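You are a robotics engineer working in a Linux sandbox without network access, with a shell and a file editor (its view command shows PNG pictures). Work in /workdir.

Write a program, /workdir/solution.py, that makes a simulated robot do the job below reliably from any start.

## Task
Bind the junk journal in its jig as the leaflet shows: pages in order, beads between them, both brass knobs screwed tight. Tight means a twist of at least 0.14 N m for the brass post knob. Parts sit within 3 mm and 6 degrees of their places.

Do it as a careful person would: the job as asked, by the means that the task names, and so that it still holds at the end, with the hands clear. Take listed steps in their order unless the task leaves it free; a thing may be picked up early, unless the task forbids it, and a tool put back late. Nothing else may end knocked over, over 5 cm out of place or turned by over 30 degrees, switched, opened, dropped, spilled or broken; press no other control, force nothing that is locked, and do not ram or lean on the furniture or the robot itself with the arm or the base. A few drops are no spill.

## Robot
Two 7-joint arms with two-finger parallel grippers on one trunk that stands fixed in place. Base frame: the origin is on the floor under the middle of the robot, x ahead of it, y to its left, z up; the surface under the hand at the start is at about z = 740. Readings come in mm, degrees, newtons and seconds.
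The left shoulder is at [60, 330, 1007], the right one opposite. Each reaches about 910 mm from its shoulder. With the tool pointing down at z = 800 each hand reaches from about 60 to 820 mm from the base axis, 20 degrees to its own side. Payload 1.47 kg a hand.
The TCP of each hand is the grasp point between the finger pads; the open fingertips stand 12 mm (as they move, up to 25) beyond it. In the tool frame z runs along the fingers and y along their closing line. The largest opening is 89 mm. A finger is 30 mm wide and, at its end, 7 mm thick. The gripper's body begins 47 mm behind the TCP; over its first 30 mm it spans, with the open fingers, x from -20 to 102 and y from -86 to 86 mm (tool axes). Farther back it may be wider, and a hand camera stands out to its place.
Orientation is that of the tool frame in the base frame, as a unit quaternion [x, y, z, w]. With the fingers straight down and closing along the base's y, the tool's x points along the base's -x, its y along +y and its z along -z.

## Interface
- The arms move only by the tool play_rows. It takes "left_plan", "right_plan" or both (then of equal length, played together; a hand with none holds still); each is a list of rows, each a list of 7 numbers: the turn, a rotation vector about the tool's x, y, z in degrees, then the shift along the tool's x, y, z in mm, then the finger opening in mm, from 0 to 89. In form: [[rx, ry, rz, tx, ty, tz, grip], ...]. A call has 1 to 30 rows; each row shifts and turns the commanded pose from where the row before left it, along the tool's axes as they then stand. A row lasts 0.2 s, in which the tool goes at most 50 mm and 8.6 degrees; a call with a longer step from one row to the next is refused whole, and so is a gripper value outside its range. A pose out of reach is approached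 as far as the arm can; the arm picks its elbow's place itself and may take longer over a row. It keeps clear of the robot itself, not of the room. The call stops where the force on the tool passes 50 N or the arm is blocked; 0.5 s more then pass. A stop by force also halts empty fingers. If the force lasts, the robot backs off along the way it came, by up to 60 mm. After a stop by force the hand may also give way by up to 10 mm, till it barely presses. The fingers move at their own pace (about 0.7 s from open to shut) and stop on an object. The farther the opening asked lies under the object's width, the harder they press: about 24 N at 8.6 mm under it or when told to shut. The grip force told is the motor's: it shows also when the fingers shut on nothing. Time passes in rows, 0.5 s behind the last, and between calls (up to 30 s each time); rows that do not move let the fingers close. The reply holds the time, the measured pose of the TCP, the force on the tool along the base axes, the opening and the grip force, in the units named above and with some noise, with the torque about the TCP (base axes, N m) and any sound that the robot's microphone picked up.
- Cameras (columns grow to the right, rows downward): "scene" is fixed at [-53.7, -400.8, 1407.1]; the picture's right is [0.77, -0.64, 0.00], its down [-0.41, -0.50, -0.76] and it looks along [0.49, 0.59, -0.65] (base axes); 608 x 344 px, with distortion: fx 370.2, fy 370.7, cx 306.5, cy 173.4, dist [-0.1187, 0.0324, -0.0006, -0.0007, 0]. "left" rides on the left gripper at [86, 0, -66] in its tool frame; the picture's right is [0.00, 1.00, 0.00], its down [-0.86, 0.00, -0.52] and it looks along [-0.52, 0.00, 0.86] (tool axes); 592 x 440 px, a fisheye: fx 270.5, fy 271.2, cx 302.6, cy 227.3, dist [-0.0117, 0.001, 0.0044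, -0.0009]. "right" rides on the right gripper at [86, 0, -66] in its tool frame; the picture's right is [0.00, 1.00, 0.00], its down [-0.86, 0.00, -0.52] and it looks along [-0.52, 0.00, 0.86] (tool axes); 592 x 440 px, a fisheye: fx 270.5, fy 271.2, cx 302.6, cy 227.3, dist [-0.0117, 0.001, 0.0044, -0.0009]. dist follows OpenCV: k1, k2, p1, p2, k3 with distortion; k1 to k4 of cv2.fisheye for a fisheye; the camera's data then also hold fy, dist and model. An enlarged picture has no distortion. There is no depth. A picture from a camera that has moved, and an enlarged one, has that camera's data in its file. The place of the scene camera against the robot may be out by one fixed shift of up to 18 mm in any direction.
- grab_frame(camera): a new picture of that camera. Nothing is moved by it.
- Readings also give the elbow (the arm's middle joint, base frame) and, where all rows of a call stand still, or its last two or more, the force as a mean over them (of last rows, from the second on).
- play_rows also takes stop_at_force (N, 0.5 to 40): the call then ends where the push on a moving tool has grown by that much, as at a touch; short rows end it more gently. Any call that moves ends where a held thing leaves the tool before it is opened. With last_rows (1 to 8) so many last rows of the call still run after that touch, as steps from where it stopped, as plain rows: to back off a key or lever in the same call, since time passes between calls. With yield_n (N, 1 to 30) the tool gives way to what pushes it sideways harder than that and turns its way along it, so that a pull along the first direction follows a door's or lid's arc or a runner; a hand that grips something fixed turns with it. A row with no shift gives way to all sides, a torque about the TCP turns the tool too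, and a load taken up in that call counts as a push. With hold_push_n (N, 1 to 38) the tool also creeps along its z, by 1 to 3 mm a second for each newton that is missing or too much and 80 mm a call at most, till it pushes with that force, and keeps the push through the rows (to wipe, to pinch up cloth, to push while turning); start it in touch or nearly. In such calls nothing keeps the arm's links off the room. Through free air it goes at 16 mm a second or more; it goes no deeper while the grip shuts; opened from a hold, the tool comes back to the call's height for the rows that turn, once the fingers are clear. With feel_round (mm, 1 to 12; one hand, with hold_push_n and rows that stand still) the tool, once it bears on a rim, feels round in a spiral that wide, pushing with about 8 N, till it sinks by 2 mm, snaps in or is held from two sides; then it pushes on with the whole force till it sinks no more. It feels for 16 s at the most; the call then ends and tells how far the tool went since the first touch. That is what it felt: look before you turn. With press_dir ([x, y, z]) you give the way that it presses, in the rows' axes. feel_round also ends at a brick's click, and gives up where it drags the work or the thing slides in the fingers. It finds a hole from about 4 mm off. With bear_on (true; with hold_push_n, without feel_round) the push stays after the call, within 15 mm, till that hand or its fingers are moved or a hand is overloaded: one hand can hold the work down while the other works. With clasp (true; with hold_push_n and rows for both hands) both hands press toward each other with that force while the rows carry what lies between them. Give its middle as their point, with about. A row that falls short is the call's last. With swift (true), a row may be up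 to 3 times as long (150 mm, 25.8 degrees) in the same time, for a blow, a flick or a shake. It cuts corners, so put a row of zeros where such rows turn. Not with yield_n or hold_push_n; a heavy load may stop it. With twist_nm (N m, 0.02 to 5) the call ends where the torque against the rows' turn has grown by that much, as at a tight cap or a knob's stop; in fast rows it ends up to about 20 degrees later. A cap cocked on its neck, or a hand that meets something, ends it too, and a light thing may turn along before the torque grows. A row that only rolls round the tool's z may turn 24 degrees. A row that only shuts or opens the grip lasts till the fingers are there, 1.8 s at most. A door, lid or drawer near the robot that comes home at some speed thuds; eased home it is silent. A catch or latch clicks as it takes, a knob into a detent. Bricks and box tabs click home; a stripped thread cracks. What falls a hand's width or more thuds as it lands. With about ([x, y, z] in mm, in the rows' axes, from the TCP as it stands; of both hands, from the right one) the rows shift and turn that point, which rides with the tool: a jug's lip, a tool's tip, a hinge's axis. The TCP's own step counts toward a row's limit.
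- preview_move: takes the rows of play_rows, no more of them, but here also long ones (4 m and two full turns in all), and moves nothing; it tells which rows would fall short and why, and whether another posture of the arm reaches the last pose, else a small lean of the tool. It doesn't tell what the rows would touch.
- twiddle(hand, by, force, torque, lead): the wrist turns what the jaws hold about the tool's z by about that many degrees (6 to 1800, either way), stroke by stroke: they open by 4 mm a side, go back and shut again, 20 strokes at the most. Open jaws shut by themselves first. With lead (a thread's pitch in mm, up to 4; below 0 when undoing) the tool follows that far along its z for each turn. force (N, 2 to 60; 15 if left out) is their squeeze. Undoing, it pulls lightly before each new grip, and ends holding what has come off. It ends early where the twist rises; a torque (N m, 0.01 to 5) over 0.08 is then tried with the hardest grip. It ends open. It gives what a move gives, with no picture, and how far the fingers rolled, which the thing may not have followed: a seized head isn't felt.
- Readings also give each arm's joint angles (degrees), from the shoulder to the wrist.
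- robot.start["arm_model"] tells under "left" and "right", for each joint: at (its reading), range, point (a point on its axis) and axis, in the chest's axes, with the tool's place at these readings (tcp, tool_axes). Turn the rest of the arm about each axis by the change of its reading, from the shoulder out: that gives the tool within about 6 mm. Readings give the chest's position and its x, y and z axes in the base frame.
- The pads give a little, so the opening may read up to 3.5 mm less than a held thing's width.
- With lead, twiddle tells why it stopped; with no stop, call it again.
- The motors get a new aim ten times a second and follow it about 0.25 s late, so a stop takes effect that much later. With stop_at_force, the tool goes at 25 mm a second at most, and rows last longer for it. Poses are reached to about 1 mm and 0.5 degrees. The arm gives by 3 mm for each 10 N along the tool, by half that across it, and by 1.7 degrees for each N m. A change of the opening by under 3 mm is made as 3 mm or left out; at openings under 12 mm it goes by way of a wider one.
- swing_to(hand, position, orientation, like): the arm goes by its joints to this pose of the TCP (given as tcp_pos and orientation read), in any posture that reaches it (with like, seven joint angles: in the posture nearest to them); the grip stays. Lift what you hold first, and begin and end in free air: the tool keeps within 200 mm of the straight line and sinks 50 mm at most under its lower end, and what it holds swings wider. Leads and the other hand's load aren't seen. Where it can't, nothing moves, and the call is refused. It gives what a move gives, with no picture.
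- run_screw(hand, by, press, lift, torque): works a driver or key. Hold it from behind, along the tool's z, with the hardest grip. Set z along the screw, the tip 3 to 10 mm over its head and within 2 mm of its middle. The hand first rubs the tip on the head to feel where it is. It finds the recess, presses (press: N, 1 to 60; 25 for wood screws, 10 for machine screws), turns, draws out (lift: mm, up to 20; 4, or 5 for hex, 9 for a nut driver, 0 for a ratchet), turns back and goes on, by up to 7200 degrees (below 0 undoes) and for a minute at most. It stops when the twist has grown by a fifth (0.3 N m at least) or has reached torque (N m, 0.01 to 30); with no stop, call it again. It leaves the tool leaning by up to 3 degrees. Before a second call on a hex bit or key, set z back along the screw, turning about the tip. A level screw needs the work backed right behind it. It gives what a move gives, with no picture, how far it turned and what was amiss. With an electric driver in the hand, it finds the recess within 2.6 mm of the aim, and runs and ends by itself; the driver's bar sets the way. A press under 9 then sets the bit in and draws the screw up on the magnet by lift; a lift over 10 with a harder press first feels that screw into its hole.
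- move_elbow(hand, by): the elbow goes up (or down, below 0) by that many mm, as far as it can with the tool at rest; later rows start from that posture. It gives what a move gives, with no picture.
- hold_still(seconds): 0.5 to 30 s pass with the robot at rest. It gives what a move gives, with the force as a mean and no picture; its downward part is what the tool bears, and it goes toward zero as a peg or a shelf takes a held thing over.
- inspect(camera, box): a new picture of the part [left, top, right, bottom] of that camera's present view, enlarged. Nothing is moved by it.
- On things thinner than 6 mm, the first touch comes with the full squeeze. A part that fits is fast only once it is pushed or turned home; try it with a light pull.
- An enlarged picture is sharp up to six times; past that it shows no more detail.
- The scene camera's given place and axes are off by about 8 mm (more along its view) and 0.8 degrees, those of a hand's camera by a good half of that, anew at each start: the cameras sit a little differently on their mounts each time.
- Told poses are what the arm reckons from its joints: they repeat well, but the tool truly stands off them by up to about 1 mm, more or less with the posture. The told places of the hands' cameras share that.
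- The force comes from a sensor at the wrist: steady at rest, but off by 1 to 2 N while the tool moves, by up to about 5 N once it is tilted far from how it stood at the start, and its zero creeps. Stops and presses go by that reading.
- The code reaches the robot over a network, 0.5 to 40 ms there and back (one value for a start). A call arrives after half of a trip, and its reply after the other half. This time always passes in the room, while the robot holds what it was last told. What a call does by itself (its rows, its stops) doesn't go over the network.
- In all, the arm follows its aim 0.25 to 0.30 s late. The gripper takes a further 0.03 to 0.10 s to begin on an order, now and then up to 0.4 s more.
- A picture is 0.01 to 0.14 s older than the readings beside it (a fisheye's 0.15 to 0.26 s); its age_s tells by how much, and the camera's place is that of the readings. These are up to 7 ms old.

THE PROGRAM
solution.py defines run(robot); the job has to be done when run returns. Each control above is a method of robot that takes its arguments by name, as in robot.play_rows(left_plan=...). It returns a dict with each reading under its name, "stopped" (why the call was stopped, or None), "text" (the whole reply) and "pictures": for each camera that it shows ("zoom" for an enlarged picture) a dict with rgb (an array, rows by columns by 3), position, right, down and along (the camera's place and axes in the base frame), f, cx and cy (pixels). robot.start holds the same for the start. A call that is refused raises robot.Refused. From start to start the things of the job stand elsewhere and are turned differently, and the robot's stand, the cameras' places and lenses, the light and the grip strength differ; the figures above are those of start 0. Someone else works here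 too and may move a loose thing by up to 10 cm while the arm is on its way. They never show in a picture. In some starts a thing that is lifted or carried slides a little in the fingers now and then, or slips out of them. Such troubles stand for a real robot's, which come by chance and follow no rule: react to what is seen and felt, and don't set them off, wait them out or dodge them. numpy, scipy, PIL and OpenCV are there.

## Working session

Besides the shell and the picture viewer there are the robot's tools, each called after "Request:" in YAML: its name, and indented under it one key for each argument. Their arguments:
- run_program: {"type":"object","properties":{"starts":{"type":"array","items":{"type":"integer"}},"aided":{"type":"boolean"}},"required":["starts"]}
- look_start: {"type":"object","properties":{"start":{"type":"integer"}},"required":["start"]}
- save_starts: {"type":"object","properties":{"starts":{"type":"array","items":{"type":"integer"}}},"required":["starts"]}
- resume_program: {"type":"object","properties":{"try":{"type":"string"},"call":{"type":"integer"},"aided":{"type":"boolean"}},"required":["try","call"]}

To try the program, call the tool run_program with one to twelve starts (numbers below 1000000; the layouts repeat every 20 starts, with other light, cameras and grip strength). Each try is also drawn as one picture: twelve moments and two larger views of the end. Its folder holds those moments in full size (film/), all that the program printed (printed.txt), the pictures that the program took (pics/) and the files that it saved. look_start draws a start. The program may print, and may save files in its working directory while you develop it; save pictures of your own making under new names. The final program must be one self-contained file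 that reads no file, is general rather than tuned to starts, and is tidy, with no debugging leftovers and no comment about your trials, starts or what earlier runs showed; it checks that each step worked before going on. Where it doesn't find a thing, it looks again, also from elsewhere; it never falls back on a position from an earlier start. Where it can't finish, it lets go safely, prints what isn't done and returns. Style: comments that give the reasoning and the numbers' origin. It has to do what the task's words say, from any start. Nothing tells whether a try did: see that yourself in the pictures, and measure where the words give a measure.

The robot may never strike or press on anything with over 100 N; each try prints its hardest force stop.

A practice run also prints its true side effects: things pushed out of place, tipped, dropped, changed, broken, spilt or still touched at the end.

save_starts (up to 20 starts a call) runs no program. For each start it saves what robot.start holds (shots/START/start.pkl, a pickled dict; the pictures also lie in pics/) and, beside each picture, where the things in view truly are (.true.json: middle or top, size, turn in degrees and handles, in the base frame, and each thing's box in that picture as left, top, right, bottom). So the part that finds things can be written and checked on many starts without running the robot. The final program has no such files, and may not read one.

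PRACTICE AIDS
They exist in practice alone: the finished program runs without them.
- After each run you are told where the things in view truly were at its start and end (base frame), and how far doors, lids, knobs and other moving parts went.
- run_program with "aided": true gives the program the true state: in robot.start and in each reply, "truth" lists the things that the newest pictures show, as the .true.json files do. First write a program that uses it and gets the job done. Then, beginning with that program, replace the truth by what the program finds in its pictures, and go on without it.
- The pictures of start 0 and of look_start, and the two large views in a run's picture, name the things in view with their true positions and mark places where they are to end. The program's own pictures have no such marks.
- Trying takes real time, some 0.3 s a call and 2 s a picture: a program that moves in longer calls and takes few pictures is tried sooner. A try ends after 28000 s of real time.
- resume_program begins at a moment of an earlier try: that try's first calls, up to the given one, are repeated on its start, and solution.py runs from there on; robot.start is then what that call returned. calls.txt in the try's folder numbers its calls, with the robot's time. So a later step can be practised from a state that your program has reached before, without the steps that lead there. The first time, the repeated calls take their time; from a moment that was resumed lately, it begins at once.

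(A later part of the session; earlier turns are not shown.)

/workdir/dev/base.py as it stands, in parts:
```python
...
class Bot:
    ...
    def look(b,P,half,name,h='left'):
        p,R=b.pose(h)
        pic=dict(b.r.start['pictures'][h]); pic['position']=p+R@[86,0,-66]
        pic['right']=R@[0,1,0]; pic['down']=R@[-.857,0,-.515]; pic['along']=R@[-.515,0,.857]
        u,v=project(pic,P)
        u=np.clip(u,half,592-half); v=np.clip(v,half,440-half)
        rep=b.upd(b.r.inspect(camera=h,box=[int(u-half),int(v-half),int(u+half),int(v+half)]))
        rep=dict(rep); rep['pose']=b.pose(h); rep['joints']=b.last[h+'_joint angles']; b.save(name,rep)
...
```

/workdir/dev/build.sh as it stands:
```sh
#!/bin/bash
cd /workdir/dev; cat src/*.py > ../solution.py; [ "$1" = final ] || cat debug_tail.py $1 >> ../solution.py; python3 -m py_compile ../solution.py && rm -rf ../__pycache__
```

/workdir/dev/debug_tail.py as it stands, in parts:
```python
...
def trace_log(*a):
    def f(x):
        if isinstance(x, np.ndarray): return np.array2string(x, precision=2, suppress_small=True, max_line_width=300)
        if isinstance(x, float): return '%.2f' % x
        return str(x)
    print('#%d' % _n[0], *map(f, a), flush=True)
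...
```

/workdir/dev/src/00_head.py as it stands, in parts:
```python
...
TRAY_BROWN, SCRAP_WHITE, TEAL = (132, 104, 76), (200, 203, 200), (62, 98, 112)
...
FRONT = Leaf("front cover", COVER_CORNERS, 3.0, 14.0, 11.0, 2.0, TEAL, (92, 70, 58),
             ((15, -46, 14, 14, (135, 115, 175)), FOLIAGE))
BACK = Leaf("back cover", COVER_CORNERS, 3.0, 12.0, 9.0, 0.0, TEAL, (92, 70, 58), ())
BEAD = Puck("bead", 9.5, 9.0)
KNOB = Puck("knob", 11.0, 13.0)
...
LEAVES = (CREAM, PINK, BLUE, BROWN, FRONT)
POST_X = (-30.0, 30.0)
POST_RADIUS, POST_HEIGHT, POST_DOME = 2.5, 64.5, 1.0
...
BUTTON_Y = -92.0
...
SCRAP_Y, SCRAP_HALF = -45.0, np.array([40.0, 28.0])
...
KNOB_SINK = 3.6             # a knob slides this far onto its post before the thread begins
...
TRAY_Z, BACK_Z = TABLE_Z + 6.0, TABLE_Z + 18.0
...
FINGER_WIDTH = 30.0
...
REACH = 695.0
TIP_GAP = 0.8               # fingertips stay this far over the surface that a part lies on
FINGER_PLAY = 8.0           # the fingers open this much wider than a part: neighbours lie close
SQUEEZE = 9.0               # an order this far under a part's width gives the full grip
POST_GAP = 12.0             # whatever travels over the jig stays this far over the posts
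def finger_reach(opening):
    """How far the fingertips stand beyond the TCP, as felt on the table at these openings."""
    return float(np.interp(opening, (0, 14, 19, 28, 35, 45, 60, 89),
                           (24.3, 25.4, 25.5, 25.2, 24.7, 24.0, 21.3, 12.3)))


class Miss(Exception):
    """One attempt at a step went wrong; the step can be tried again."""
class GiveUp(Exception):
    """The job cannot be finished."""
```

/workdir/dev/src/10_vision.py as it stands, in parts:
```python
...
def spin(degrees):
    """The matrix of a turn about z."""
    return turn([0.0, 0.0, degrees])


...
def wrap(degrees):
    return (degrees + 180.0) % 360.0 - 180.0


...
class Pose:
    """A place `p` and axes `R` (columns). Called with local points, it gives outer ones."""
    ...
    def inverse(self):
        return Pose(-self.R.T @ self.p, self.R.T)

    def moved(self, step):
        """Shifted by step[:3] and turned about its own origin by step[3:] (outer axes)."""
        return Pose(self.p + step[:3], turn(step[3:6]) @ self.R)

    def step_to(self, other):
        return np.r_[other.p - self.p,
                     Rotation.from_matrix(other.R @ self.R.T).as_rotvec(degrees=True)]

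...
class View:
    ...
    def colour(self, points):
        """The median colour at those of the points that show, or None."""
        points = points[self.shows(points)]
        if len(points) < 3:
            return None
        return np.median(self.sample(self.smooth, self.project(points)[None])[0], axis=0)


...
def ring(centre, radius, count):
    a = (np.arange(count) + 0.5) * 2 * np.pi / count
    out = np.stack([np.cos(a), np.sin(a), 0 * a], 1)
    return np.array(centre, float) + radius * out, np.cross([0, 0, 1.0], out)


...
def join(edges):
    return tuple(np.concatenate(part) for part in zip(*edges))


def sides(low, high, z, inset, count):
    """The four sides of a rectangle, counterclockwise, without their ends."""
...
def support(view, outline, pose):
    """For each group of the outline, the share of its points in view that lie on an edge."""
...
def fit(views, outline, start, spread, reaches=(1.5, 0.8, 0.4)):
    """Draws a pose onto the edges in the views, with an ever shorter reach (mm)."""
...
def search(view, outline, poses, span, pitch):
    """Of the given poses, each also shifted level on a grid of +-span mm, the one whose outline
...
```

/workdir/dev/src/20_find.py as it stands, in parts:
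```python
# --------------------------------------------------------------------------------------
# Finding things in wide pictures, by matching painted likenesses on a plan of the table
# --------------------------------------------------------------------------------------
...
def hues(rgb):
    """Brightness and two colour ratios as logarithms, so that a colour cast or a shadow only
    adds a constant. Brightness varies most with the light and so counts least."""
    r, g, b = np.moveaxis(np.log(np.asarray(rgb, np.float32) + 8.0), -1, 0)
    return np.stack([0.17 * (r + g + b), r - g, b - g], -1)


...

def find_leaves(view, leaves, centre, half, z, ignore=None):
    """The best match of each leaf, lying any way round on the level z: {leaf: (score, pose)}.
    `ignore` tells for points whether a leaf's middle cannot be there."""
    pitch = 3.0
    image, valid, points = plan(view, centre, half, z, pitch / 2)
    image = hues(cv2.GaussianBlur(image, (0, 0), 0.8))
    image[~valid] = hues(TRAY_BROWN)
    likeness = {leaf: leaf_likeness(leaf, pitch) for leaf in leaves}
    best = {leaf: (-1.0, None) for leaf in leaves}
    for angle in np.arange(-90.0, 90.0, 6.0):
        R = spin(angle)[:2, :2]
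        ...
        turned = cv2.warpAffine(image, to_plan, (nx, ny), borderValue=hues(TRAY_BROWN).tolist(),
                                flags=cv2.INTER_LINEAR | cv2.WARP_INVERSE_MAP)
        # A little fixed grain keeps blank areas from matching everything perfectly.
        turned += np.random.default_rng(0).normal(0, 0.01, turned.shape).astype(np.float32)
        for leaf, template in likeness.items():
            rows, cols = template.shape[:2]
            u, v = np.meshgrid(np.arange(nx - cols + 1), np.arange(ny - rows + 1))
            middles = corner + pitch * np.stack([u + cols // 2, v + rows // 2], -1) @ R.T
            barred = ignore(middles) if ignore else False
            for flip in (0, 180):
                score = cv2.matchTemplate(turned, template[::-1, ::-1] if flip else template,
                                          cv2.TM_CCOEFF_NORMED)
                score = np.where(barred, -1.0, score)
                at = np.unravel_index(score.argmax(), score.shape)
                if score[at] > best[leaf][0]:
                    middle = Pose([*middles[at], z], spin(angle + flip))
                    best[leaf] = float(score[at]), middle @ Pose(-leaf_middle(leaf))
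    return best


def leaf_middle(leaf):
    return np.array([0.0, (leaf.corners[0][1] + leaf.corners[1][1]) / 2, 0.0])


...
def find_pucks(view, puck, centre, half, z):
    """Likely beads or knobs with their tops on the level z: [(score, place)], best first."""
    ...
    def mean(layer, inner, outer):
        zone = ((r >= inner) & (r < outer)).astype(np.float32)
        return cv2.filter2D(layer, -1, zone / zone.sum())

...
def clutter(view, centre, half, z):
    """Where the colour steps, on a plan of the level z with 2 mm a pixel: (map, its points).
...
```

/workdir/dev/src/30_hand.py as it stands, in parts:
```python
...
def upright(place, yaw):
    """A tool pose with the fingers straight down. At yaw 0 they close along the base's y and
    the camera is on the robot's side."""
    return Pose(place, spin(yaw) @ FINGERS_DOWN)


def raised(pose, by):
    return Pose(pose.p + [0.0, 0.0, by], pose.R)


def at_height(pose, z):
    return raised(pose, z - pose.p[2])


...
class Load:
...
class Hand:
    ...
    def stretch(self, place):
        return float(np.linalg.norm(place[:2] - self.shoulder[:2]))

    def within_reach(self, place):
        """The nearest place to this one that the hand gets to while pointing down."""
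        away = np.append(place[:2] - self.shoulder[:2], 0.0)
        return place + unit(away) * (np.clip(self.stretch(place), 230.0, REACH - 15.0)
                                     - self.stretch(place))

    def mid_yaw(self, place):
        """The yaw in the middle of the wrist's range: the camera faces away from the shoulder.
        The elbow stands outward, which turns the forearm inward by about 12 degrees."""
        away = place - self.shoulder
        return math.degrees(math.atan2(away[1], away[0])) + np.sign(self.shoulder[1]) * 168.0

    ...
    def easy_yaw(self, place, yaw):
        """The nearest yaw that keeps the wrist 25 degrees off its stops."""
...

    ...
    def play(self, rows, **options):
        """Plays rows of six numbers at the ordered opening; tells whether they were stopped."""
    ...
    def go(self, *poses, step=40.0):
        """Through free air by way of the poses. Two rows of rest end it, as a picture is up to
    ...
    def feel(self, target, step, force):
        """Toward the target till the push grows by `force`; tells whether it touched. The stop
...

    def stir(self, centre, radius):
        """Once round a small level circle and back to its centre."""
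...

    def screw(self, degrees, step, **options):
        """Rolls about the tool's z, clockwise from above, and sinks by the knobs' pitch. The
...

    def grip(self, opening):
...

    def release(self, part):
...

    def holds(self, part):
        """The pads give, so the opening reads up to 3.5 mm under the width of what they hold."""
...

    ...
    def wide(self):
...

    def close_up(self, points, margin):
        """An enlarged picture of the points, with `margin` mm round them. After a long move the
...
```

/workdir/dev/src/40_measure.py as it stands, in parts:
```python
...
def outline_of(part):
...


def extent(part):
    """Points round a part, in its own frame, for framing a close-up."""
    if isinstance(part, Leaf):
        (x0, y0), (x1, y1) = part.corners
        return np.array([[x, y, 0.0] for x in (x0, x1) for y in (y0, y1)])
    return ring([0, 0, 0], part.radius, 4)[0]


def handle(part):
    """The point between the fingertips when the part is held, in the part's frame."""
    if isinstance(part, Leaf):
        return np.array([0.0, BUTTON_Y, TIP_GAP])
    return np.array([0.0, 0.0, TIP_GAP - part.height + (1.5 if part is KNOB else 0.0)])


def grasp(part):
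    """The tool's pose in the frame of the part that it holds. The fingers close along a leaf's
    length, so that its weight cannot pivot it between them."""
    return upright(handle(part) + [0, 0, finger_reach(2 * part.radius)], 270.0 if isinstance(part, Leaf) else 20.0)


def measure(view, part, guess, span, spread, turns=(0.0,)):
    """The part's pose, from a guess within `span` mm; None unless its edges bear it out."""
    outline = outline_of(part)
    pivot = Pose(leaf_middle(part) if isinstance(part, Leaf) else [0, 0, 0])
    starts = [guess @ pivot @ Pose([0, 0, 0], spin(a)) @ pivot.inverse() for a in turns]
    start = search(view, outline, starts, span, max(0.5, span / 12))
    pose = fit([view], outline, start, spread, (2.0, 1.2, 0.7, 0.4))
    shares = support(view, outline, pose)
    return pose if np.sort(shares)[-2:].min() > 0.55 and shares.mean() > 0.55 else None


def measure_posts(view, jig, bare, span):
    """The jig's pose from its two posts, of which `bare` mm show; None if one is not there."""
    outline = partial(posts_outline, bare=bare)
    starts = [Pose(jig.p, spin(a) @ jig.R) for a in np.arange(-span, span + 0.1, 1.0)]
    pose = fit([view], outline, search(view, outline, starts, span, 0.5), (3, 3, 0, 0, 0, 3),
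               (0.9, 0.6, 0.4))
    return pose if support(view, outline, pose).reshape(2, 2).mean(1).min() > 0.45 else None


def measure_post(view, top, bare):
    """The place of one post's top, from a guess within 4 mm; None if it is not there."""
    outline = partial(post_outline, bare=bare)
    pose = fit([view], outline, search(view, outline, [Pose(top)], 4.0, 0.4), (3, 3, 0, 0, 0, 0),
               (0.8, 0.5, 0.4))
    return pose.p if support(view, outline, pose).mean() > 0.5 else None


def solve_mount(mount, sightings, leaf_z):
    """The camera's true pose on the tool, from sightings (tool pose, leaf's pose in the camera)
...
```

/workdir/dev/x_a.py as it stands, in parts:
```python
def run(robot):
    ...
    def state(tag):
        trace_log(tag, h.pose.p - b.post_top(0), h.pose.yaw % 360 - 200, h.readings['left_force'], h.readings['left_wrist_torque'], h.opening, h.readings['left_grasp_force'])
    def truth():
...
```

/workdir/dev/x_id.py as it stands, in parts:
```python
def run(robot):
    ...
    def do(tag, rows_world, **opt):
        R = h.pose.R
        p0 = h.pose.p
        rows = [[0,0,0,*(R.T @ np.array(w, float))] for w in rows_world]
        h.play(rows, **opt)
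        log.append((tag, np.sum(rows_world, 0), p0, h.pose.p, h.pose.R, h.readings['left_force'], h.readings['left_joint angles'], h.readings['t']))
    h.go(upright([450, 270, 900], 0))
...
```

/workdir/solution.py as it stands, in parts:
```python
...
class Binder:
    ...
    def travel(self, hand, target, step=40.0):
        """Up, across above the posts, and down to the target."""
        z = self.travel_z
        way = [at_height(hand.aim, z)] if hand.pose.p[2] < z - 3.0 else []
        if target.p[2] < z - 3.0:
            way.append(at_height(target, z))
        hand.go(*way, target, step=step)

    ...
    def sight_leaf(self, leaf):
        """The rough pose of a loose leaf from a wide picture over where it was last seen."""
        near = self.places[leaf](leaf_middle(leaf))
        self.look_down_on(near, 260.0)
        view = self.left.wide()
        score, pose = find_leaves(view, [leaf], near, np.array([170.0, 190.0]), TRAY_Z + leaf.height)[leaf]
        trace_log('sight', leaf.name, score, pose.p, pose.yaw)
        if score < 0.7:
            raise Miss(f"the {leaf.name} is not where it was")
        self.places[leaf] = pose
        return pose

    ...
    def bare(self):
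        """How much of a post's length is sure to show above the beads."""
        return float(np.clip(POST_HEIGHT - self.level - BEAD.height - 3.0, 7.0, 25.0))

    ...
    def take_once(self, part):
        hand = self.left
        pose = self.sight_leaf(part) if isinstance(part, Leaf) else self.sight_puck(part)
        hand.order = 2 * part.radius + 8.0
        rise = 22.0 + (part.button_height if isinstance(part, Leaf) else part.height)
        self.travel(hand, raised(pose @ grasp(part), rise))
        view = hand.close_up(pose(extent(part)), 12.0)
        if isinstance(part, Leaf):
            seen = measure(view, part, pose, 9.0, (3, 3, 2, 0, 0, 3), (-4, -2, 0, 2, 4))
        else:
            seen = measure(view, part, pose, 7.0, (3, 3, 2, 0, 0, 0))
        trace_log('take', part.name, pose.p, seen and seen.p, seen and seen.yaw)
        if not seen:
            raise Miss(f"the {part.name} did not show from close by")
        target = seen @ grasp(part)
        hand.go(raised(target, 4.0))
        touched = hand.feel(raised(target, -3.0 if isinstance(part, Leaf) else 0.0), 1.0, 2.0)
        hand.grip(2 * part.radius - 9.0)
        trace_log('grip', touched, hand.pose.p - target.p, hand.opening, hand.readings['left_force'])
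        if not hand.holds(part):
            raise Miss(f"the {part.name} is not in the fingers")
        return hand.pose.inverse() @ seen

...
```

View /workdir/view/a.png

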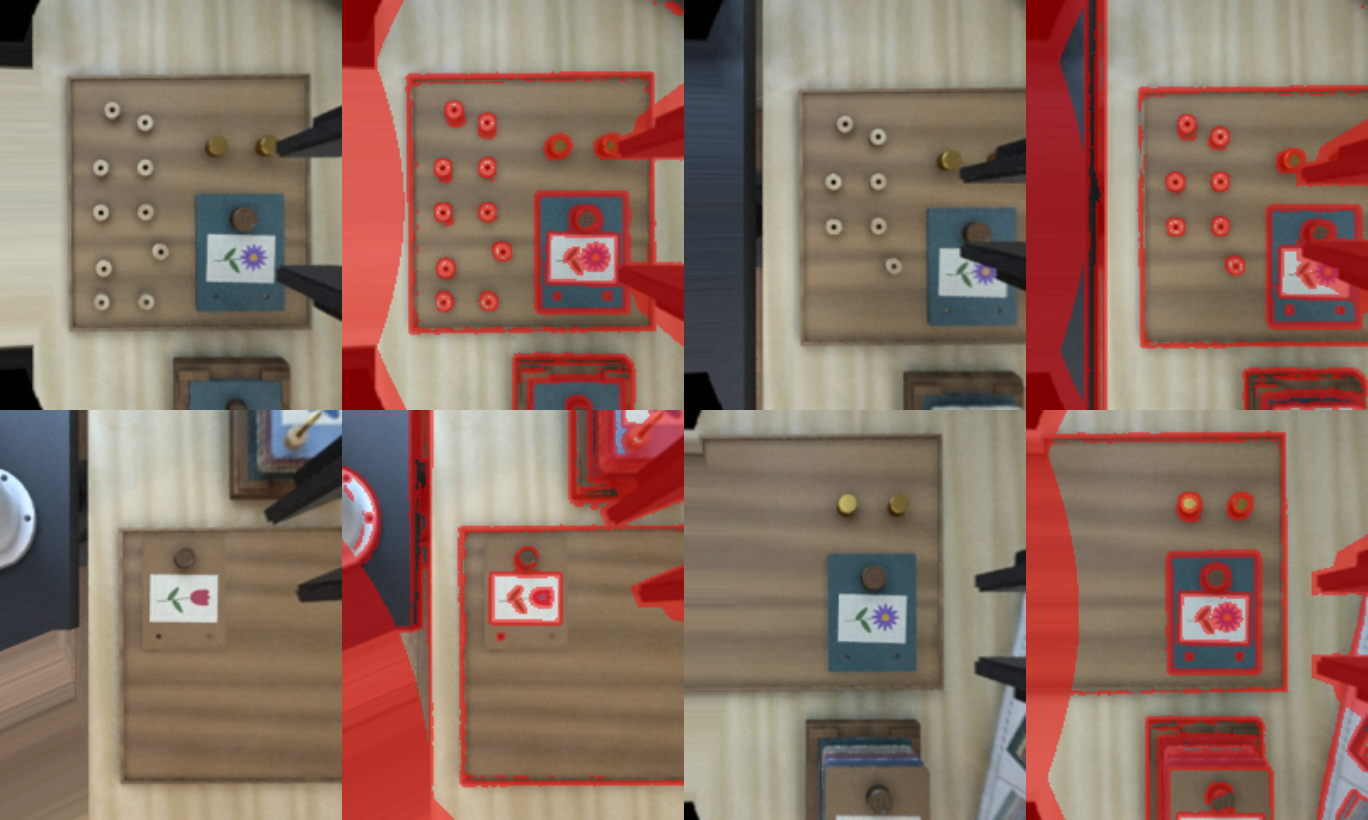

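```bash
cd /workdir/dev; python3 - <<'E'
p='src/40_measure.py'; s=open(p).read()
a=s.index('def extent(part):'); b=s.index('def measure_posts')
s=s[:a]+'''def extent(part):
    """Points round a part, in its own frame, for framing a close-up."""
    if isinstance(part, Leaf):
        (x0, y0), (x1, y1) = part.corners
        return np.array([[x, y, 0.0] for x in (x0, x1) for y in (y0, y1)])
    return ring([0, 0, 0], part.radius, 4)[0]


def grasp(part, yaw):
    """The tool's pose in the frame of the part that it holds. A leaf is held by its button. A
    knob is held 1.5 mm higher than a bead, so that the fingertips stay off the cover."""
    if isinstance(part, Leaf):
        tips = np.array([0.0, BUTTON_Y, TIP_GAP])
    else:
        tips = np.array([0.0, 0.0, TIP_GAP - part.height + (1.5 if part is KNOB else 0.0)])
    return upright(tips + [0.0, 0.0, finger_reach(2 * part.radius)], yaw)


def measure(view, part, guess, span, tilt=0.0):
    """The part's pose, from a guess within `span` mm and `tilt` degrees of leaning; None unless
    its edges bear it out and, for a leaf, its colour does."""
    outline, is_leaf = outline_of(part), isinstance(part, Leaf)
    pivot = Pose(middle_of(part))
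    starts = [guess @ pivot @ Pose([0, 0, 0], spin(a)) @ pivot.inverse()
              for a in ((-4, -2, 0, 2, 4) if is_leaf else (0,))]
    start = search(view, outline, starts, span, max(0.5, span / 12))
    spread = (span, span, span, tilt, tilt, 4.0 if is_leaf else 0.0)
    pose = fit([view], outline, start, spread, (2.0, 1.2, 0.7, 0.4, 0.4))
    shares = support(view, outline, pose)
    trace_log('  measure', part.name, guess.step_to(pose), shares)
    if np.sort(shares)[-2:].min() < 0.55 or shares.mean() < 0.55:
        return None
    return None if is_leaf and leaf_by_colour(view, pose) is not part else pose


def leaf_by_colour(view, pose):
    """Which leaf lies at the pose, by its board's colour against its own white scrap."""
    border = join(sides(5.0 - SCRAP_HALF, SCRAP_HALF - 5.0, 0.0, 0.0, 10))[0] + [0, SCRAP_Y, 0]
    strips = join([stretch([-42, y, 0], [42, y, 0], 15) for y in (-112.0, -9.0, 9.0)])[0]
    white, board = view.colour(pose(border)), view.colour(pose(strips))
    if white is None or board is None:
        return None
    tint = hues(board) - hues(white) + hues(SCRAP_WHITE)
    trace_log('  tint', np.array([np.linalg.norm(tint - hues(leaf.colour)) for leaf in LEAVES]))
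    return min(LEAVES, key=lambda leaf: np.linalg.norm(tint - hues(leaf.colour)))


def measure_jig(view, guess):
    """The empty jig's pose, from a guess within 9 mm and 5 degrees; None if it is not there."""
    starts = [Pose(guess.p, spin(a) @ guess.R) for a in range(-5, 6)]
    start = search(view, jig_outline, starts, 9.0, 0.75)
    pose = fit([view], jig_outline, start, (3, 3, 0, 0, 0, 3))
    trace_log('  jig', guess.step_to(pose), support(view, jig_outline, pose))
    return pose if support(view, jig_outline, pose).mean() > 0.45 else None


'''+s[b:]
s=s.replace('leaf_middle(','middle_of(')
s=s.replace('''    return pose if support(view, outline, pose).reshape(2, 2)''','''    trace_log('  posts', jig.step_to(pose), support(view, outline, pose))
    return pose if support(view, outline, pose).reshape(2, 2)''')
s=s.replace('''    return pose.p if support(view, outline, pose).mean() > 0.5''','''    trace_log('  post', pose.p - top, support(view, outline, pose))
    return pose.p if support(view, outline, pose).mean() > 0.5''')
open(p,'w').write(s)
p='src/20_find.py'; s=open(p).read()
s=s.replace('''def leaf_middle(leaf):
    return np.array([0.0, (leaf.corners[0][1] + leaf.corners[1][1]) / 2, 0.0])
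''','''def middle_of(part):
    """The middle of a part's top face, in its own frame."""
    return np.append(np.mean(part.corners, axis=0), 0.0) if isinstance(part, Leaf) else np.zeros(3)
''').replace('leaf_middle(','middle_of(')
s=s.replace('''def find_leaves(view, leaves, centre, half, z, ignore=None):
    """The best match of each leaf, lying any way round on the level z: {leaf: (score, pose)}.
    `ignore` tells for points whether a leaf's middle cannot be there."""''','''def find_leaves(view, leaves, centre, half, z):
    """The best match of each leaf, lying any way round on the level z: {leaf: (score, pose)}."""''')
s=s.replace('''            barred = ignore(middles) if ignore else False
''','').replace('''                score = np.where(barred, -1.0, score)
''','')
open(p,'w').write(s)
E
sed -i 's/leaf_middle/middle_of/g' t_find.py
cat > src/50_job.py <<'E'
# --------------------------------------------------------------------------------------
# The job. The left hand, whose side the jig and the pages are on, does the binding. The right
# hand only brings parts nearer that lie beyond the left one's reach.
# --------------------------------------------------------------------------------------

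TRIES = 6
LOOK_HEIGHT = 250.0         # a page is then 110 pixels wide and a bead 20
LOOK_HALF = np.array([190.0, 250.0])        # what a picture from there shows well
# Fingers and load pass over the posts with the TCP at this height.
TRAVEL_Z = BACK_Z + POST_HEIGHT + POST_GAP + finger_reach(20.0) + 4.0
# At this yaw the camera is right over a held leaf's holes.
LEAF_YAW = 270.0
# At about this yaw the fingers' linkage passes beside the other post on a bead's way down.
BEAD_YAW = 20.0
STROKE = 280.0              # degrees of the wrist's 350 that one stroke on a knob uses
SNUG_NM, TIGHT_NM = 0.08, 0.2       # a free knob takes under 0.04; the task asks for 0.14


class Binder:
    def __init__(self, robot):
        readings = dict(robot.start)
        self.left, self.right = Hand(robot, readings, "left"), Hand(robot, readings, "right")
        self.jig = None                             # the pose of the back cover
        self.top_leaf, self.level = BACK, 0.0       # the uppermost leaf, its height over that
        self.last_seen = {}                         # where to look first for each kind of part

    # ---- the jig's geometry ----

    @property
    def bare(self):
        """How much of a post's length is sure to show above the beads."""
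        return float(np.clip(POST_HEIGHT - self.level - BEAD.height - 3.0, 7.0, 25.0))

    def post_top(self, post):
        return self.jig([POST_X[post], 0.0, POST_HEIGHT])

    def seat(self, part, post):
        """The pose that a part is to end in: a leaf lies on the beads, anything else on a leaf."""
        if isinstance(part, Leaf):
            return self.jig @ Pose([0.0, 0.0, self.level + BEAD.height + part.height])
        return self.jig @ Pose([POST_X[post], 0.0, self.level + part.height])

    # ---- getting about ----

    @staticmethod
    def travel(hand, target, step=40.0):
        """Up, across above the posts, and down to the target."""
        way = [at_height(hand.aim, TRAVEL_Z)] if hand.pose.p[2] < TRAVEL_Z - 3.0 else []
        if target.p[2] < TRAVEL_Z - 3.0:
            way.append(at_height(target, TRAVEL_Z))
        hand.go(*way, target, step=step)

    def look_down_on(self, place, height, yaw=0.0):
        """Takes the left camera about `height` mm over the place, which it then sees clear of
        the fingers. The camera sits 86 mm beside the TCP and 66 mm above it."""
        z = max(place[2] + height - 66.0, TRAVEL_Z)
        yaw = self.left.easy_yaw(place, yaw)
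        ahead = spin(yaw) @ [86.0 - 0.3 * height, 0.0, 0.0]
        target = self.left.within_reach(np.array([*(place + ahead)[:2], z]))
        self.travel(self.left, upright(target, yaw))

    def park(self, hand):
        """Out of the other hand's way: high up, before and beside its own shoulder."""
        self.travel(hand, upright(hand.shoulder * [1.0, 1.7, 1.0] + [240.0, 0.0, 30.0], 0.0))

    # ---- finding ----

    def survey(self):
        """Notes what the first picture shows, as hints for where to look."""
        view = self.left.view(self.left.robot.start["pictures"]["left"])
        half = np.array([260.0, 560.0])
        found = find_leaves(view, (*LEAVES, BACK), view.tool.p, half, TRAY_Z + 4.0)
        for leaf, (score, pose) in found.items():
            if score > 0.65:
                self.last_seen[leaf] = pose(middle_of(leaf))
        for puck in (BEAD, KNOB):
            for _, place in find_pucks(view, puck, view.tool.p, half, TRAY_Z + puck.height)[:1]:
                self.last_seen[puck] = place

    def views(self, part):
        """Wide pictures, each with the spot that it is aimed at: first where the part was last
        seen, then outward over all the table that the hand can get above."""
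        first = np.append(self.last_seen.get(part, self.left.home.p)[:2], TRAY_Z)
        grid = [np.array([x, y, TRAY_Z]) for x in (310.0, 500.0) for y in range(-250, 700, 220)]
        for spot in [first, *sorted(grid, key=lambda spot: np.linalg.norm(spot - first))]:
            self.look_down_on(spot, LOOK_HEIGHT)
            yield self.left.wide(), spot

    def guesses(self, view, spot, part):
        """Where the view suggests that a loose part lies, the most urgent place first."""
        if isinstance(part, Leaf):
            score, pose = find_leaves(view, [part], spot, LOOK_HALF, TRAY_Z + part.height)[part]
            trace_log('  guess', part.name, score, pose.p, pose.yaw)
            return [pose] if score > 0.6 else []
        # One that fell on the stack has to come off before the next leaf goes on.
        top, eye, found = BACK_Z + self.level + part.height, view.camera.p, []
        low, high = self.top_leaf.corners
        for z in (top, TRAY_Z + part.height):
            for score, place in find_pucks(view, part, spot, LOOK_HALF, z):
                sighted = eye + (place - eye) * (top - eye[2]) / (z - eye[2])
                x, y, _ = self.jig.inverse()(sighted)
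                on_stack = low[0] < x < high[0] and low[1] < y < high[1]
                on_post = math.hypot(abs(x) - POST_X[1], y) < 11.0
                if on_stack == (z == top) and not on_post:
                    found.append(((score < 0.2, not on_stack, np.linalg.norm(place - spot)), place))
        trace_log('  guess', part.name, [(*k[:2], *p.astype(int).tolist()) for k, p in sorted(found, key=lambda f: f[0])[:4]])
        return [Pose(place) for _, place in sorted(found, key=lambda f: f[0])[:4]]

    def find(self, part):
        """The pose of a loose part, borne out by a close-up, with a wide view of its place."""
        for view, spot in self.views(part):
            for guess in self.guesses(view, spot, part):
                close = self.left.close_up(guess(extent(part)), 14.0)
                pose = measure(close, part, guess, 10.0, 3.0 if isinstance(part, Leaf) else 0.0)
                if pose:
                    self.last_seen[part] = pose(middle_of(part))
                    return pose, view
        raise Miss(f"no loose {part.name} is to be seen")

    def find_jig(self):
        """Finds the jig by the leaf that lies uppermost in it."""
        leaf, z = self.top_leaf, BACK_Z + self.level
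        for view, spot in self.views(BACK):
            score, guess = find_leaves(view, [leaf], spot, LOOK_HALF, z)[leaf]
            if score < 0.6:
                continue
            self.look_down_on(guess([0.0, -30.0, 0.0]), 190.0, BEAD_YAW)
            tops = at_height(guess, BACK_Z)([[x, 0.0, POST_HEIGHT] for x in POST_X])
            close = self.left.close_up([*guess(extent(leaf)), *tops], 12.0)
            pose = measure_jig(close, guess) if leaf is BACK else measure(close, leaf, guess, 9.0)
            if pose:
                self.jig = at_height(pose, BACK_Z)
                self.last_seen[BACK] = self.jig(middle_of(BACK))
                return
        raise Miss("the jig is not to be seen")

    def calibrate(self):
        """Finds how the left camera truly sits on its hand. Its given place is some 4 mm off,
        and the holes are only 0.7 mm wider in radius than the posts. Views of one page from all
        round give the camera's pose but for its height, which a touch on the button gives."""
        hand = self.left
        page = min(LEAVES[:-1], key=lambda leaf: abs(
            hand.stretch(self.last_seen.get(leaf, hand.shoulder)) - 450.0))
        pose, _ = self.find(page)
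        sightings = []
        for yaw, height, aside in ((90, 180, 0), (90, 180, 110), (90, 260, 0), (90, 180, -110),
                                   (150, 180, 0), (210, 200, 60), (270, 180, -100),
                                   (270, 180, 100)):
            self.look_down_on(pose(middle_of(page)) + spin(yaw) @ [0, aside, 0], height, yaw)
            view = hand.close_up(pose(extent(page)), 14.0)
            seen = measure(view, page, pose, 14.0, 2.0)
            if seen:
                pose = Pose(seen.p, spin(seen.yaw))
                sightings.append((view.tool, view.camera.inverse() @ seen))
        if len(sightings) < 6:
            raise Miss(f"the {page.name} did not show from all sides")
        mount, misfit = solve_mount(hand.mount, sightings, pose.p[2])
        trace_log('calib', page.name, misfit)
        if np.sort(misfit)[-2] > 0.6:
            raise Miss(f"the views of the {page.name} do not agree")
        pose = sightings[-1][0] @ mount @ sightings[-1][1]
        hand.order = 14.0                           # both fingertips then meet the button
        lift = page.button_height + finger_reach(hand.order)
        button = upright([*pose([0.0, BUTTON_Y, 0.0])[:2], TRAY_Z + page.height + lift], LEAF_YAW)
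        self.travel(hand, raised(button, 8.0))
        touched = hand.feel(raised(button, -8.0), 1.0, 2.0)
        page_z = hand.pose.p[2] - lift
        hand.go(raised(button, 20.0))
        mount, _ = solve_mount(mount, sightings, page_z)
        trace_log('mount', page_z, touched, mount.p, hand.mount.step_to(mount))
        # Had the page gone, the touch would have come a button's height and more too low.
        if not touched or abs(page_z - pose.p[2]) > 8.0 or page_z < TRAY_Z - 5.0:
            raise Miss(f"the {page.name}'s button was not felt where it was seen")
        hand.mount = mount

    # ---- picking up and setting down ----

    def choose_grasp(self, hand, view, part, pose):
        """The grasp that the wrist allows, with the gripper's body off the posts and, round a
        bead or knob, with free ground for the fingers."""
        is_leaf = isinstance(part, Leaf)
        taken, points = clutter(view, pose.p, (40.0, 40.0), pose.p[2])

        def cost(yaw):
            tool = pose @ grasp(part, yaw)
            strain = abs(wrap(hand.easy_yaw(tool.p, tool.yaw) - tool.yaw))
            x, y, z = tool.inverse()([self.post_top(0), self.post_top(1)]).T
            posts = ((x > -35.0) & (x < 125.0) & (abs(y) < 100.0) & (z < -35.0)).sum()
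            if is_leaf:
                return strain + posts + 0.001 * abs(yaw - LEAF_YAW)
            x, y, _ = np.moveaxis(tool.inverse()(points), -1, 0)
            under = (abs(x) < FINGER_WIDTH / 2 + 2.0) & (abs(abs(y) - part.radius - 11.0) < 7.0)
            return strain + posts + taken[under].mean() + 0.0005 * abs(wrap(yaw - BEAD_YAW))

        # Over the jig the wrist has room for a leaf that is held from 45 degrees less to 15 more.
        yaws = LEAF_YAW + np.arange(-45.0, 16.0, 5.0) if is_leaf else np.arange(0.0, 360.0, 10.0)
        yaw = min(yaws, key=cost)
        trace_log('  grasp', yaw, cost(yaw))
        return grasp(part, yaw)

    def pick(self, hand, view, part, pose):
        """Takes the part, after a last look from just above it: it may have been moved."""
        hold, is_leaf = self.choose_grasp(hand, view, part, pose), isinstance(part, Leaf)
        over = 22.0 + (part.button_height if is_leaf else part.height)
        # The right hand goes by what the left camera measured, and gets more room for that.
        hand.order = 2 * part.radius + FINGER_PLAY + (5.0 if hand is self.right else 0.0)
        self.travel(hand, raised(pose @ hold, over))
        close = hand.close_up(pose(extent(part)), 14.0)
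        seen = measure(close, part, pose, 10.0, 3.0 if is_leaf else 0.0)
        if not seen:
            raise Miss(f"the {part.name} is no longer where it was")
        if hand is self.left:
            pose = seen
        target = pose @ hold
        hand.go(raised(target, over - 5.0))
        blocked = hand.feel(raised(target, 5.0), 3.0, 4.0)
        # The fingertips feel their way down to a leaf, so that they hold its button deeply.
        blocked = blocked or (hand.feel(raised(target, -3.0 if is_leaf else 0.0), 1.0, 2.0)
                              and hand.pose.p[2] > target.p[2] + 3.5)
        if blocked:
            raise Miss(f"the fingers met something beside the {part.name}")
        hand.grip(2 * part.radius - SQUEEZE)
        trace_log('grip', part.name, pose.p, hand.pose.p - target.p, hand.opening, hand.readings[hand.side + '_grasp_force'])
        if not hand.holds(part):
            raise Miss(f"the {part.name} is not in the fingers")
        hand.load = Load(part, hand.pose.inverse() @ pose, pose)

    def set_down(self, hand, pose):
        """Lowers the load at the pose till it rests, and lets go."""
        part, target = hand.load.part, pose @ hand.load.held.inverse()
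        self.travel(hand, raised(target, 14.0), step=30.0)
        if not hand.feel(raised(target, -14.0), 1.0, 3.0):
            raise Miss(f"the {part.name} found nothing to rest on")
        hand.release(part)
        self.last_seen[part] = pose(middle_of(part))
        hand.go(at_height(hand.aim, TRAVEL_Z))

    def free_spot(self, view, part, pose):
        """The nearest pose for the part on clear ground, well within the left hand's reach."""
        middle = pose(middle_of(part))
        taken, points = clutter(view, middle, (240.0, 240.0), TRAY_Z)
        own = abs(pose.inverse()(points) - middle_of(part))[..., :2]
        size = np.ptp(extent(part), axis=0)[:2]
        taken &= ~(own < size / 2 + 10.0).all(-1)
        room = size + (24.0 if isinstance(part, Leaf) else 50.0)
        count = cv2.boxFilter(taken.astype(np.float32), -1, tuple(int(n) for n in room / 2),
                              normalize=False)
        handles = points + grasp(part, 0.0).p - middle_of(part)
        beyond = np.linalg.norm((handles - self.left.shoulder)[..., :2], axis=-1) > REACH - 25.0
        cost = 10.0 * count + np.linalg.norm(points - middle, axis=-1) + 1e6 * beyond
        spot = points.reshape(-1, 3)[cost.argmin()]
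        trace_log('  spot', spot, count.ravel()[cost.argmin()])
        return Pose(spot + [0.0, 0.0, part.height] - middle_of(part))

    def fetch(self, part):
        """Gets a loose part into the left hand."""
        pose, view = self.find(part)
        if self.left.stretch((pose @ grasp(part, 0.0)).p) > REACH:
            spot = self.free_spot(view, part, pose)
            self.park(self.left)
            self.pick(self.right, view, part, pose)
            self.set_down(self.right, spot)
            self.park(self.right)
            pose, view = self.find(part)
        self.pick(self.left, view, part, pose)

    # ---- threading ----

    def sight_posts(self):
        """Measures both posts from where the hand will be with a leaf, which will hide them.
        What is left of the camera's and the arm's errors then drops out."""
        for lost in (False, True):
            if lost:
                self.find_jig()
            over = self.jig @ Pose([0.0, 0.0, POST_HEIGHT + POST_GAP + FRONT.height])
            self.travel(self.left, over @ grasp(FRONT, LEAF_YAW))
            view = self.left.close_up([self.post_top(0), self.post_top(1)], 14.0)
            jig = measure_posts(view, self.jig, self.bare, 4.0)
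            if jig:
                self.jig = jig
                return
        raise Miss("the posts do not show")

    def line_up(self, post):
        """Brings the load over its post and measures how it sits in the fingers by now. Returns
        the tool's pose as a function of the gap between the load and the post's top."""
        hand, load = self.left, self.left.load
        part, is_leaf = load.part, isinstance(load.part, Leaf)
        axes, aside, tops = self.jig.R, np.zeros(3), [self.post_top(0), self.post_top(1)]
        if not is_leaf:
            tops = [tops[post]]
            yaw = hand.easy_yaw(tops[0], BEAD_YAW) if part is BEAD else self.wound_yaw(post)
            # Held 18 mm past the post, it leaves the post in the camera's sight.
            axes, aside = spin(yaw - load.held.inverse().yaw), spin(yaw) @ [18.0, 0.0, 0.0]

        def tool(gap, shift=np.zeros(3)):
            place = np.mean(tops, axis=0) + shift + [0.0, 0.0, gap + part.height]
            return Pose(place, axes) @ load.held.inverse()

        self.travel(hand, tool(POST_GAP, aside), step=30.0)
        guess = hand.pose @ load.held
        feet = np.array(tops) - [0.0, 0.0, self.bare]
        view = hand.close_up([*guess(extent(part)), *tops, *feet], 5.0)
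        seen = measure(view, part, guess, 4.0, 2.0)
        if not seen:
            raise Miss(f"the {part.name} no longer sits square in the fingers")
        load.held = hand.pose.inverse() @ seen
        if not is_leaf:
            top = measure_post(view, tops[0], min(self.bare, 15.0))
            if top is None:
                raise Miss("the post is not where it was")
            self.jig, tops = Pose(self.jig.p + top - tops[0], self.jig.R), [top]
        return tool

    def slide_down(self, tool, rest):
        """Lowers the load along the post till it rests, at the gap `rest`. Where it catches on
        the way, a small circle in the air just above lines it up, or nudges the loose jig."""
        hand, name = self.left, self.left.load.part.name
        hand.go(tool(POST_GAP - 3.0))
        hand.go(tool(5.0))
        free = hand.push
        # Slowly over the post's end and the ledge 11 mm under it, where its thread stops.
        stages = [(-14.0, 1.0), (rest + 4.0, 4.0)] if rest < -24.0 else [(rest + 2.2, 1.0)]
        for gap, step in stages:
            for radius in (0.8, 0.8, 1.3, 1.8, None):
                caught = hand.feel(tool(gap), step, 2.0 + step / 2) or hand.push > free + 1.5
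                trace_log('lower', gap, caught, tool(0.0).step_to(hand.pose)[:3], hand.readings['left_force'])
                if not caught:
                    break
                if radius is None:
                    raise Miss(f"the {name} caught on the post")
                hand.stir(at_height(tool(0.0), hand.pose.p[2] - 1.5), radius)
        touched = hand.feel(tool(rest - 4.0), 1.0, 3.0)
        trace_log('seated', touched, tool(rest).step_to(hand.pose)[:3], hand.readings['left_force'])
        if not touched or abs(hand.pose.p[2] - tool(rest).p[2]) > 2.5:
            raise Miss(f"the {name} did not come to rest where it should")

    def thread(self, post):
        """Puts the left hand's load on its post or posts, and keeps hold of it."""
        part = self.left.load.part
        under = self.seat(part, post).p[2] - part.height - BACK_Z - POST_HEIGHT
        for last in (False, False, True):
            try:
                return self.slide_down(self.line_up(post), -KNOB_SINK if part is KNOB else under)
            except Miss as miss:
                trace_log('AGAIN', miss)
                if last or not self.left.holds(part):
                    raise

    def sight_seated(self, part, post):
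        """The part's pose if it is seen on its post; a knob may still be up on its thread."""
        seat = self.seat(part, post)
        slack = POST_HEIGHT - self.level - KNOB_SINK if part is KNOB else 0.0
        guess, yaw = raised(seat, slack / 2), self.left.pose.yaw
        for more in (0.0, 90.0, -90.0):
            self.look_down_on(seat(middle_of(part)), 170.0, yaw + more)
            view = self.left.close_up(guess(extent(part)), 10.0)
            seen = measure(view, part, guess, 4.0, 2.0 if isinstance(part, Leaf) else 0.0)
            if seen and (abs(seen.p - guess.p) < [2.5, 2.5, 2.5 + slack / 2]).all():
                return seen
        return None

    def add(self, part, post, again):
        """One bead or leaf, from the tray onto the stack."""
        # What slips out on its way down the posts may well have fallen into its place.
        if again and self.sight_seated(part, post):
            return
        if again or isinstance(part, Leaf):
            self.sight_posts()
        self.fetch(part)
        self.thread(post)
        self.left.release(part)
        if not self.sight_seated(part, post):
            raise Miss(f"the {part.name} is not seen in its place")

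    # ---- the knobs ----

    def wound_yaw(self, post):
        """The yaw at which a stroke begins."""
        return self.left.mid_yaw(self.post_top(post)) + STROKE / 2

    def close_on_knob(self, post, yaw):
        """Measures the knob from the grip's own pose and shuts on it, with the fingertips 3 mm
        over the cover. Returns how far the knob still is from the cover."""
        hand, seat = self.left, self.seat(KNOB, post)
        z = BACK_Z + self.level + 3.0 + finger_reach(2 * KNOB.radius)
        hand.order = 2 * KNOB.radius + FINGER_PLAY
        around = upright([*seat.p[:2], z], yaw)
        if np.linalg.norm(hand.pose.p - around.p) > 4.0:
            self.travel(hand, raised(around, 22.0))
            if hand.feel(around, 2.0, 3.0):
                raise Miss("the fingers met something beside the knob")
        hand.go(around)
        guess = raised(seat, 2.5)
        seen = measure(hand.close_up(guess(extent(KNOB)), 10.0), KNOB, guess, 4.0)
        if not seen:
            raise Miss("the knob does not show between the fingers")
        self.jig = Pose(self.jig.p + (seen.p - seat.p) * [1, 1, 0], self.jig.R)
        hand.go(upright([*seen.p[:2], z], yaw))
        hand.grip(2 * KNOB.radius - SQUEEZE)
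        if not hand.holds(KNOB):
            raise Miss("the knob is not in the fingers")
        return seen.p[2] - seat.p[2]

    def fit_knob(self, post, again):
        """Puts a knob on its post and runs it down till it is snug: about six turns."""
        hand = self.left
        if not (again and self.sight_seated(KNOB, post)):
            if again:
                self.find_jig()
            self.fetch(KNOB)
            self.thread(post)
            hand.load = None                        # once it has been turned, it cannot be lifted
            hand.screw(STROKE, 16.0, twist_nm=SNUG_NM)
            hand.release(KNOB)
        for _ in range(14):
            gap = self.close_on_knob(post, self.wound_yaw(post))
            snug = hand.screw(STROKE, 16.0, twist_nm=SNUG_NM)
            trace_log('stroke', gap, snug, wrap(hand.pose.yaw - self.wound_yaw(post)), hand.readings['left_force'], hand.readings['left_wrist_torque'], hand.readings['left_joint angles'][6])
            hand.release(KNOB)
            if snug and gap < 1.6:                  # a stroke's 0.6 mm, and 1 mm of doubt
                return
        raise Miss("the knob does not run down its thread")

    def twist(self, post):
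        """Turns a snug knob till it resists with the full twist, and checks that it does."""
        hand = self.left
        self.close_on_knob(post, hand.mid_yaw(self.post_top(post)))
        # The pads slip on the knob at about 0.011 N m for each newton of grip.
        wanted = float(np.clip(0.0098 * hand.readings["left_grasp_force"], 0.16, TIGHT_NM))
        # Shutting may leave a torque, and the stop counts from there.
        already = np.clip(-hand.readings["left_wrist_torque"][2], -0.03, 0.03)
        y0 = hand.pose.yaw
        resisted = hand.play([[0.0, 0.0, 3.0, 0.0, 0.0, 0.0]] * 20, twist_nm=wanted - already)
        trace_log('twist', wanted, already, resisted, wrap(y0 - hand.pose.yaw), hand.readings['left_force'], hand.readings['left_wrist_torque'])
        hand.release(KNOB)
        if not resisted or "torque" not in hand.readings["stopped"] + 'torque':
            raise Miss("the knob did not come up to its twist")

    def nip_up(self, post):
        """Turns the knob 12 degrees further while the fingertips press the cover down. It turns
        easily then, and ends tighter than the pads' friction alone could make it."""
        hand = self.left
        hand.play([[0.0] * 6] * 15, hold_push_n=4.0)
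        trace_log('pressed', hand.pose.p - self.seat(KNOB, post).p, hand.readings['left_force'])
        hand.grip(2 * KNOB.radius - SQUEEZE)
        hand.play([[0.0, 0.0, 3.0, 0.0, 0.0, 0.0]] * 4, hold_push_n=4.0)
        hand.release(KNOB)

    def tighten(self, again):
        if again:
            self.find_jig()
        for post in (0, 1):
            self.twist(post)
            if not again:
                self.nip_up(post)
        # Tightening one knob may ease the other, so each is tried once more.
        for post in (0, 1):
            self.twist(post)

    # ---- the whole ----

    def recover(self):
        """After a miss: what is still held goes back where it lay, and the hands go clear."""
        for hand in (self.right, self.left):
            if hand.load and hand.holds(hand.load.part):
                self.set_down(hand, hand.load.origin)
            elif hand.load:
                self.last_seen[hand.load.part] = (hand.pose @ hand.load.held)(
                    middle_of(hand.load.part))
                hand.load = None
            elif hand.order < hand.opening - 2.0 or hand.opening < 20.0:
                hand.grip(min(hand.opening + FINGER_PLAY + 2.0, 89.0))
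            if hand is self.right:
                self.park(hand)
            else:
                self.travel(hand, at_height(hand.aim, max(hand.aim.p[2], TRAVEL_Z)))

    def attempt(self, what, step):
        """Runs step(again) till it goes through."""
        for count in range(TRIES):
            try:
                if count:
                    self.recover()
                step(count > 0)
                print(f"done: {what}")
                trace_log('t', self.left.readings['t'], self.left.readings['left_joint angles'])
                return
            except Miss as miss:
                print(f"{what}: {miss}")
        raise GiveUp(what)

    def bind(self):
        self.survey()
        self.attempt("parking the right hand", lambda again: self.park(self.right))
        self.attempt("calibrating the camera", lambda again: self.calibrate())
        self.attempt("finding the jig", lambda again: self.find_jig())
        for leaf in LEAVES:
            for post in (0, 1):
                self.attempt(f"bead {post + 1} under the {leaf.name}", partial(self.add, BEAD, post))
            self.attempt(f"the {leaf.name}", partial(self.add, leaf, None))
            self.top_leaf, self.level = leaf, self.level + BEAD.height + leaf.height
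        # Both knobs are snug before either is tightened, so that neither drags the cover round.
        for post in (0, 1):
            self.attempt(f"knob {post + 1}", partial(self.fit_knob, post))
        self.attempt("tightening the knobs", self.tighten)

    def withdraw(self):
        try:
            self.recover()
            self.travel(self.left, self.left.home)
        except Miss as miss:
            print(f"withdrawing: {miss}")


def run(robot):
    binder = Binder(robot)
    try:
        binder.bind()
        print("The journal is bound and both knobs are tight.")
    except GiveUp as step:
        print(f"Not done: {step}, and all that comes after it.")
    binder.withdraw()
E
./build.sh; python3 -c "
import pickle; d=pickle.load(open('/workdir/shots/0/start.pkl','rb')); print(d['arm_model']['left']['point'][0], d['arm_model']['right']['point'][0])"
```

```text
[60.0, 330.0, 0.0] [60.0, -330.0, 0.0]
```

```bash
cd /workdir/dev; python3 - <<'E'
p='src/50_job.py'; s=open(p).read()
s=s.replace('''        resisted = hand.play([[0.0, 0.0, 3.0, 0.0, 0.0, 0.0]] * 20, twist_nm=wanted - already)
''','''        hand.play([[0.0, 0.0, 3.0, 0.0, 0.0, 0.0]] * 20, twist_nm=wanted - already)
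        resisted = "torque" in (hand.readings["stopped"] or "")
''').replace('''        if not resisted or "torque" not in hand.readings["stopped"] + 'torque':''','''        if not resisted:''').replace("hand.pose.p - around.p) > 4.0","hand.pose.p - around.p) > 6.0")
open(p,'w').write(s)
E
./build.sh
```

```text
(no output)
```

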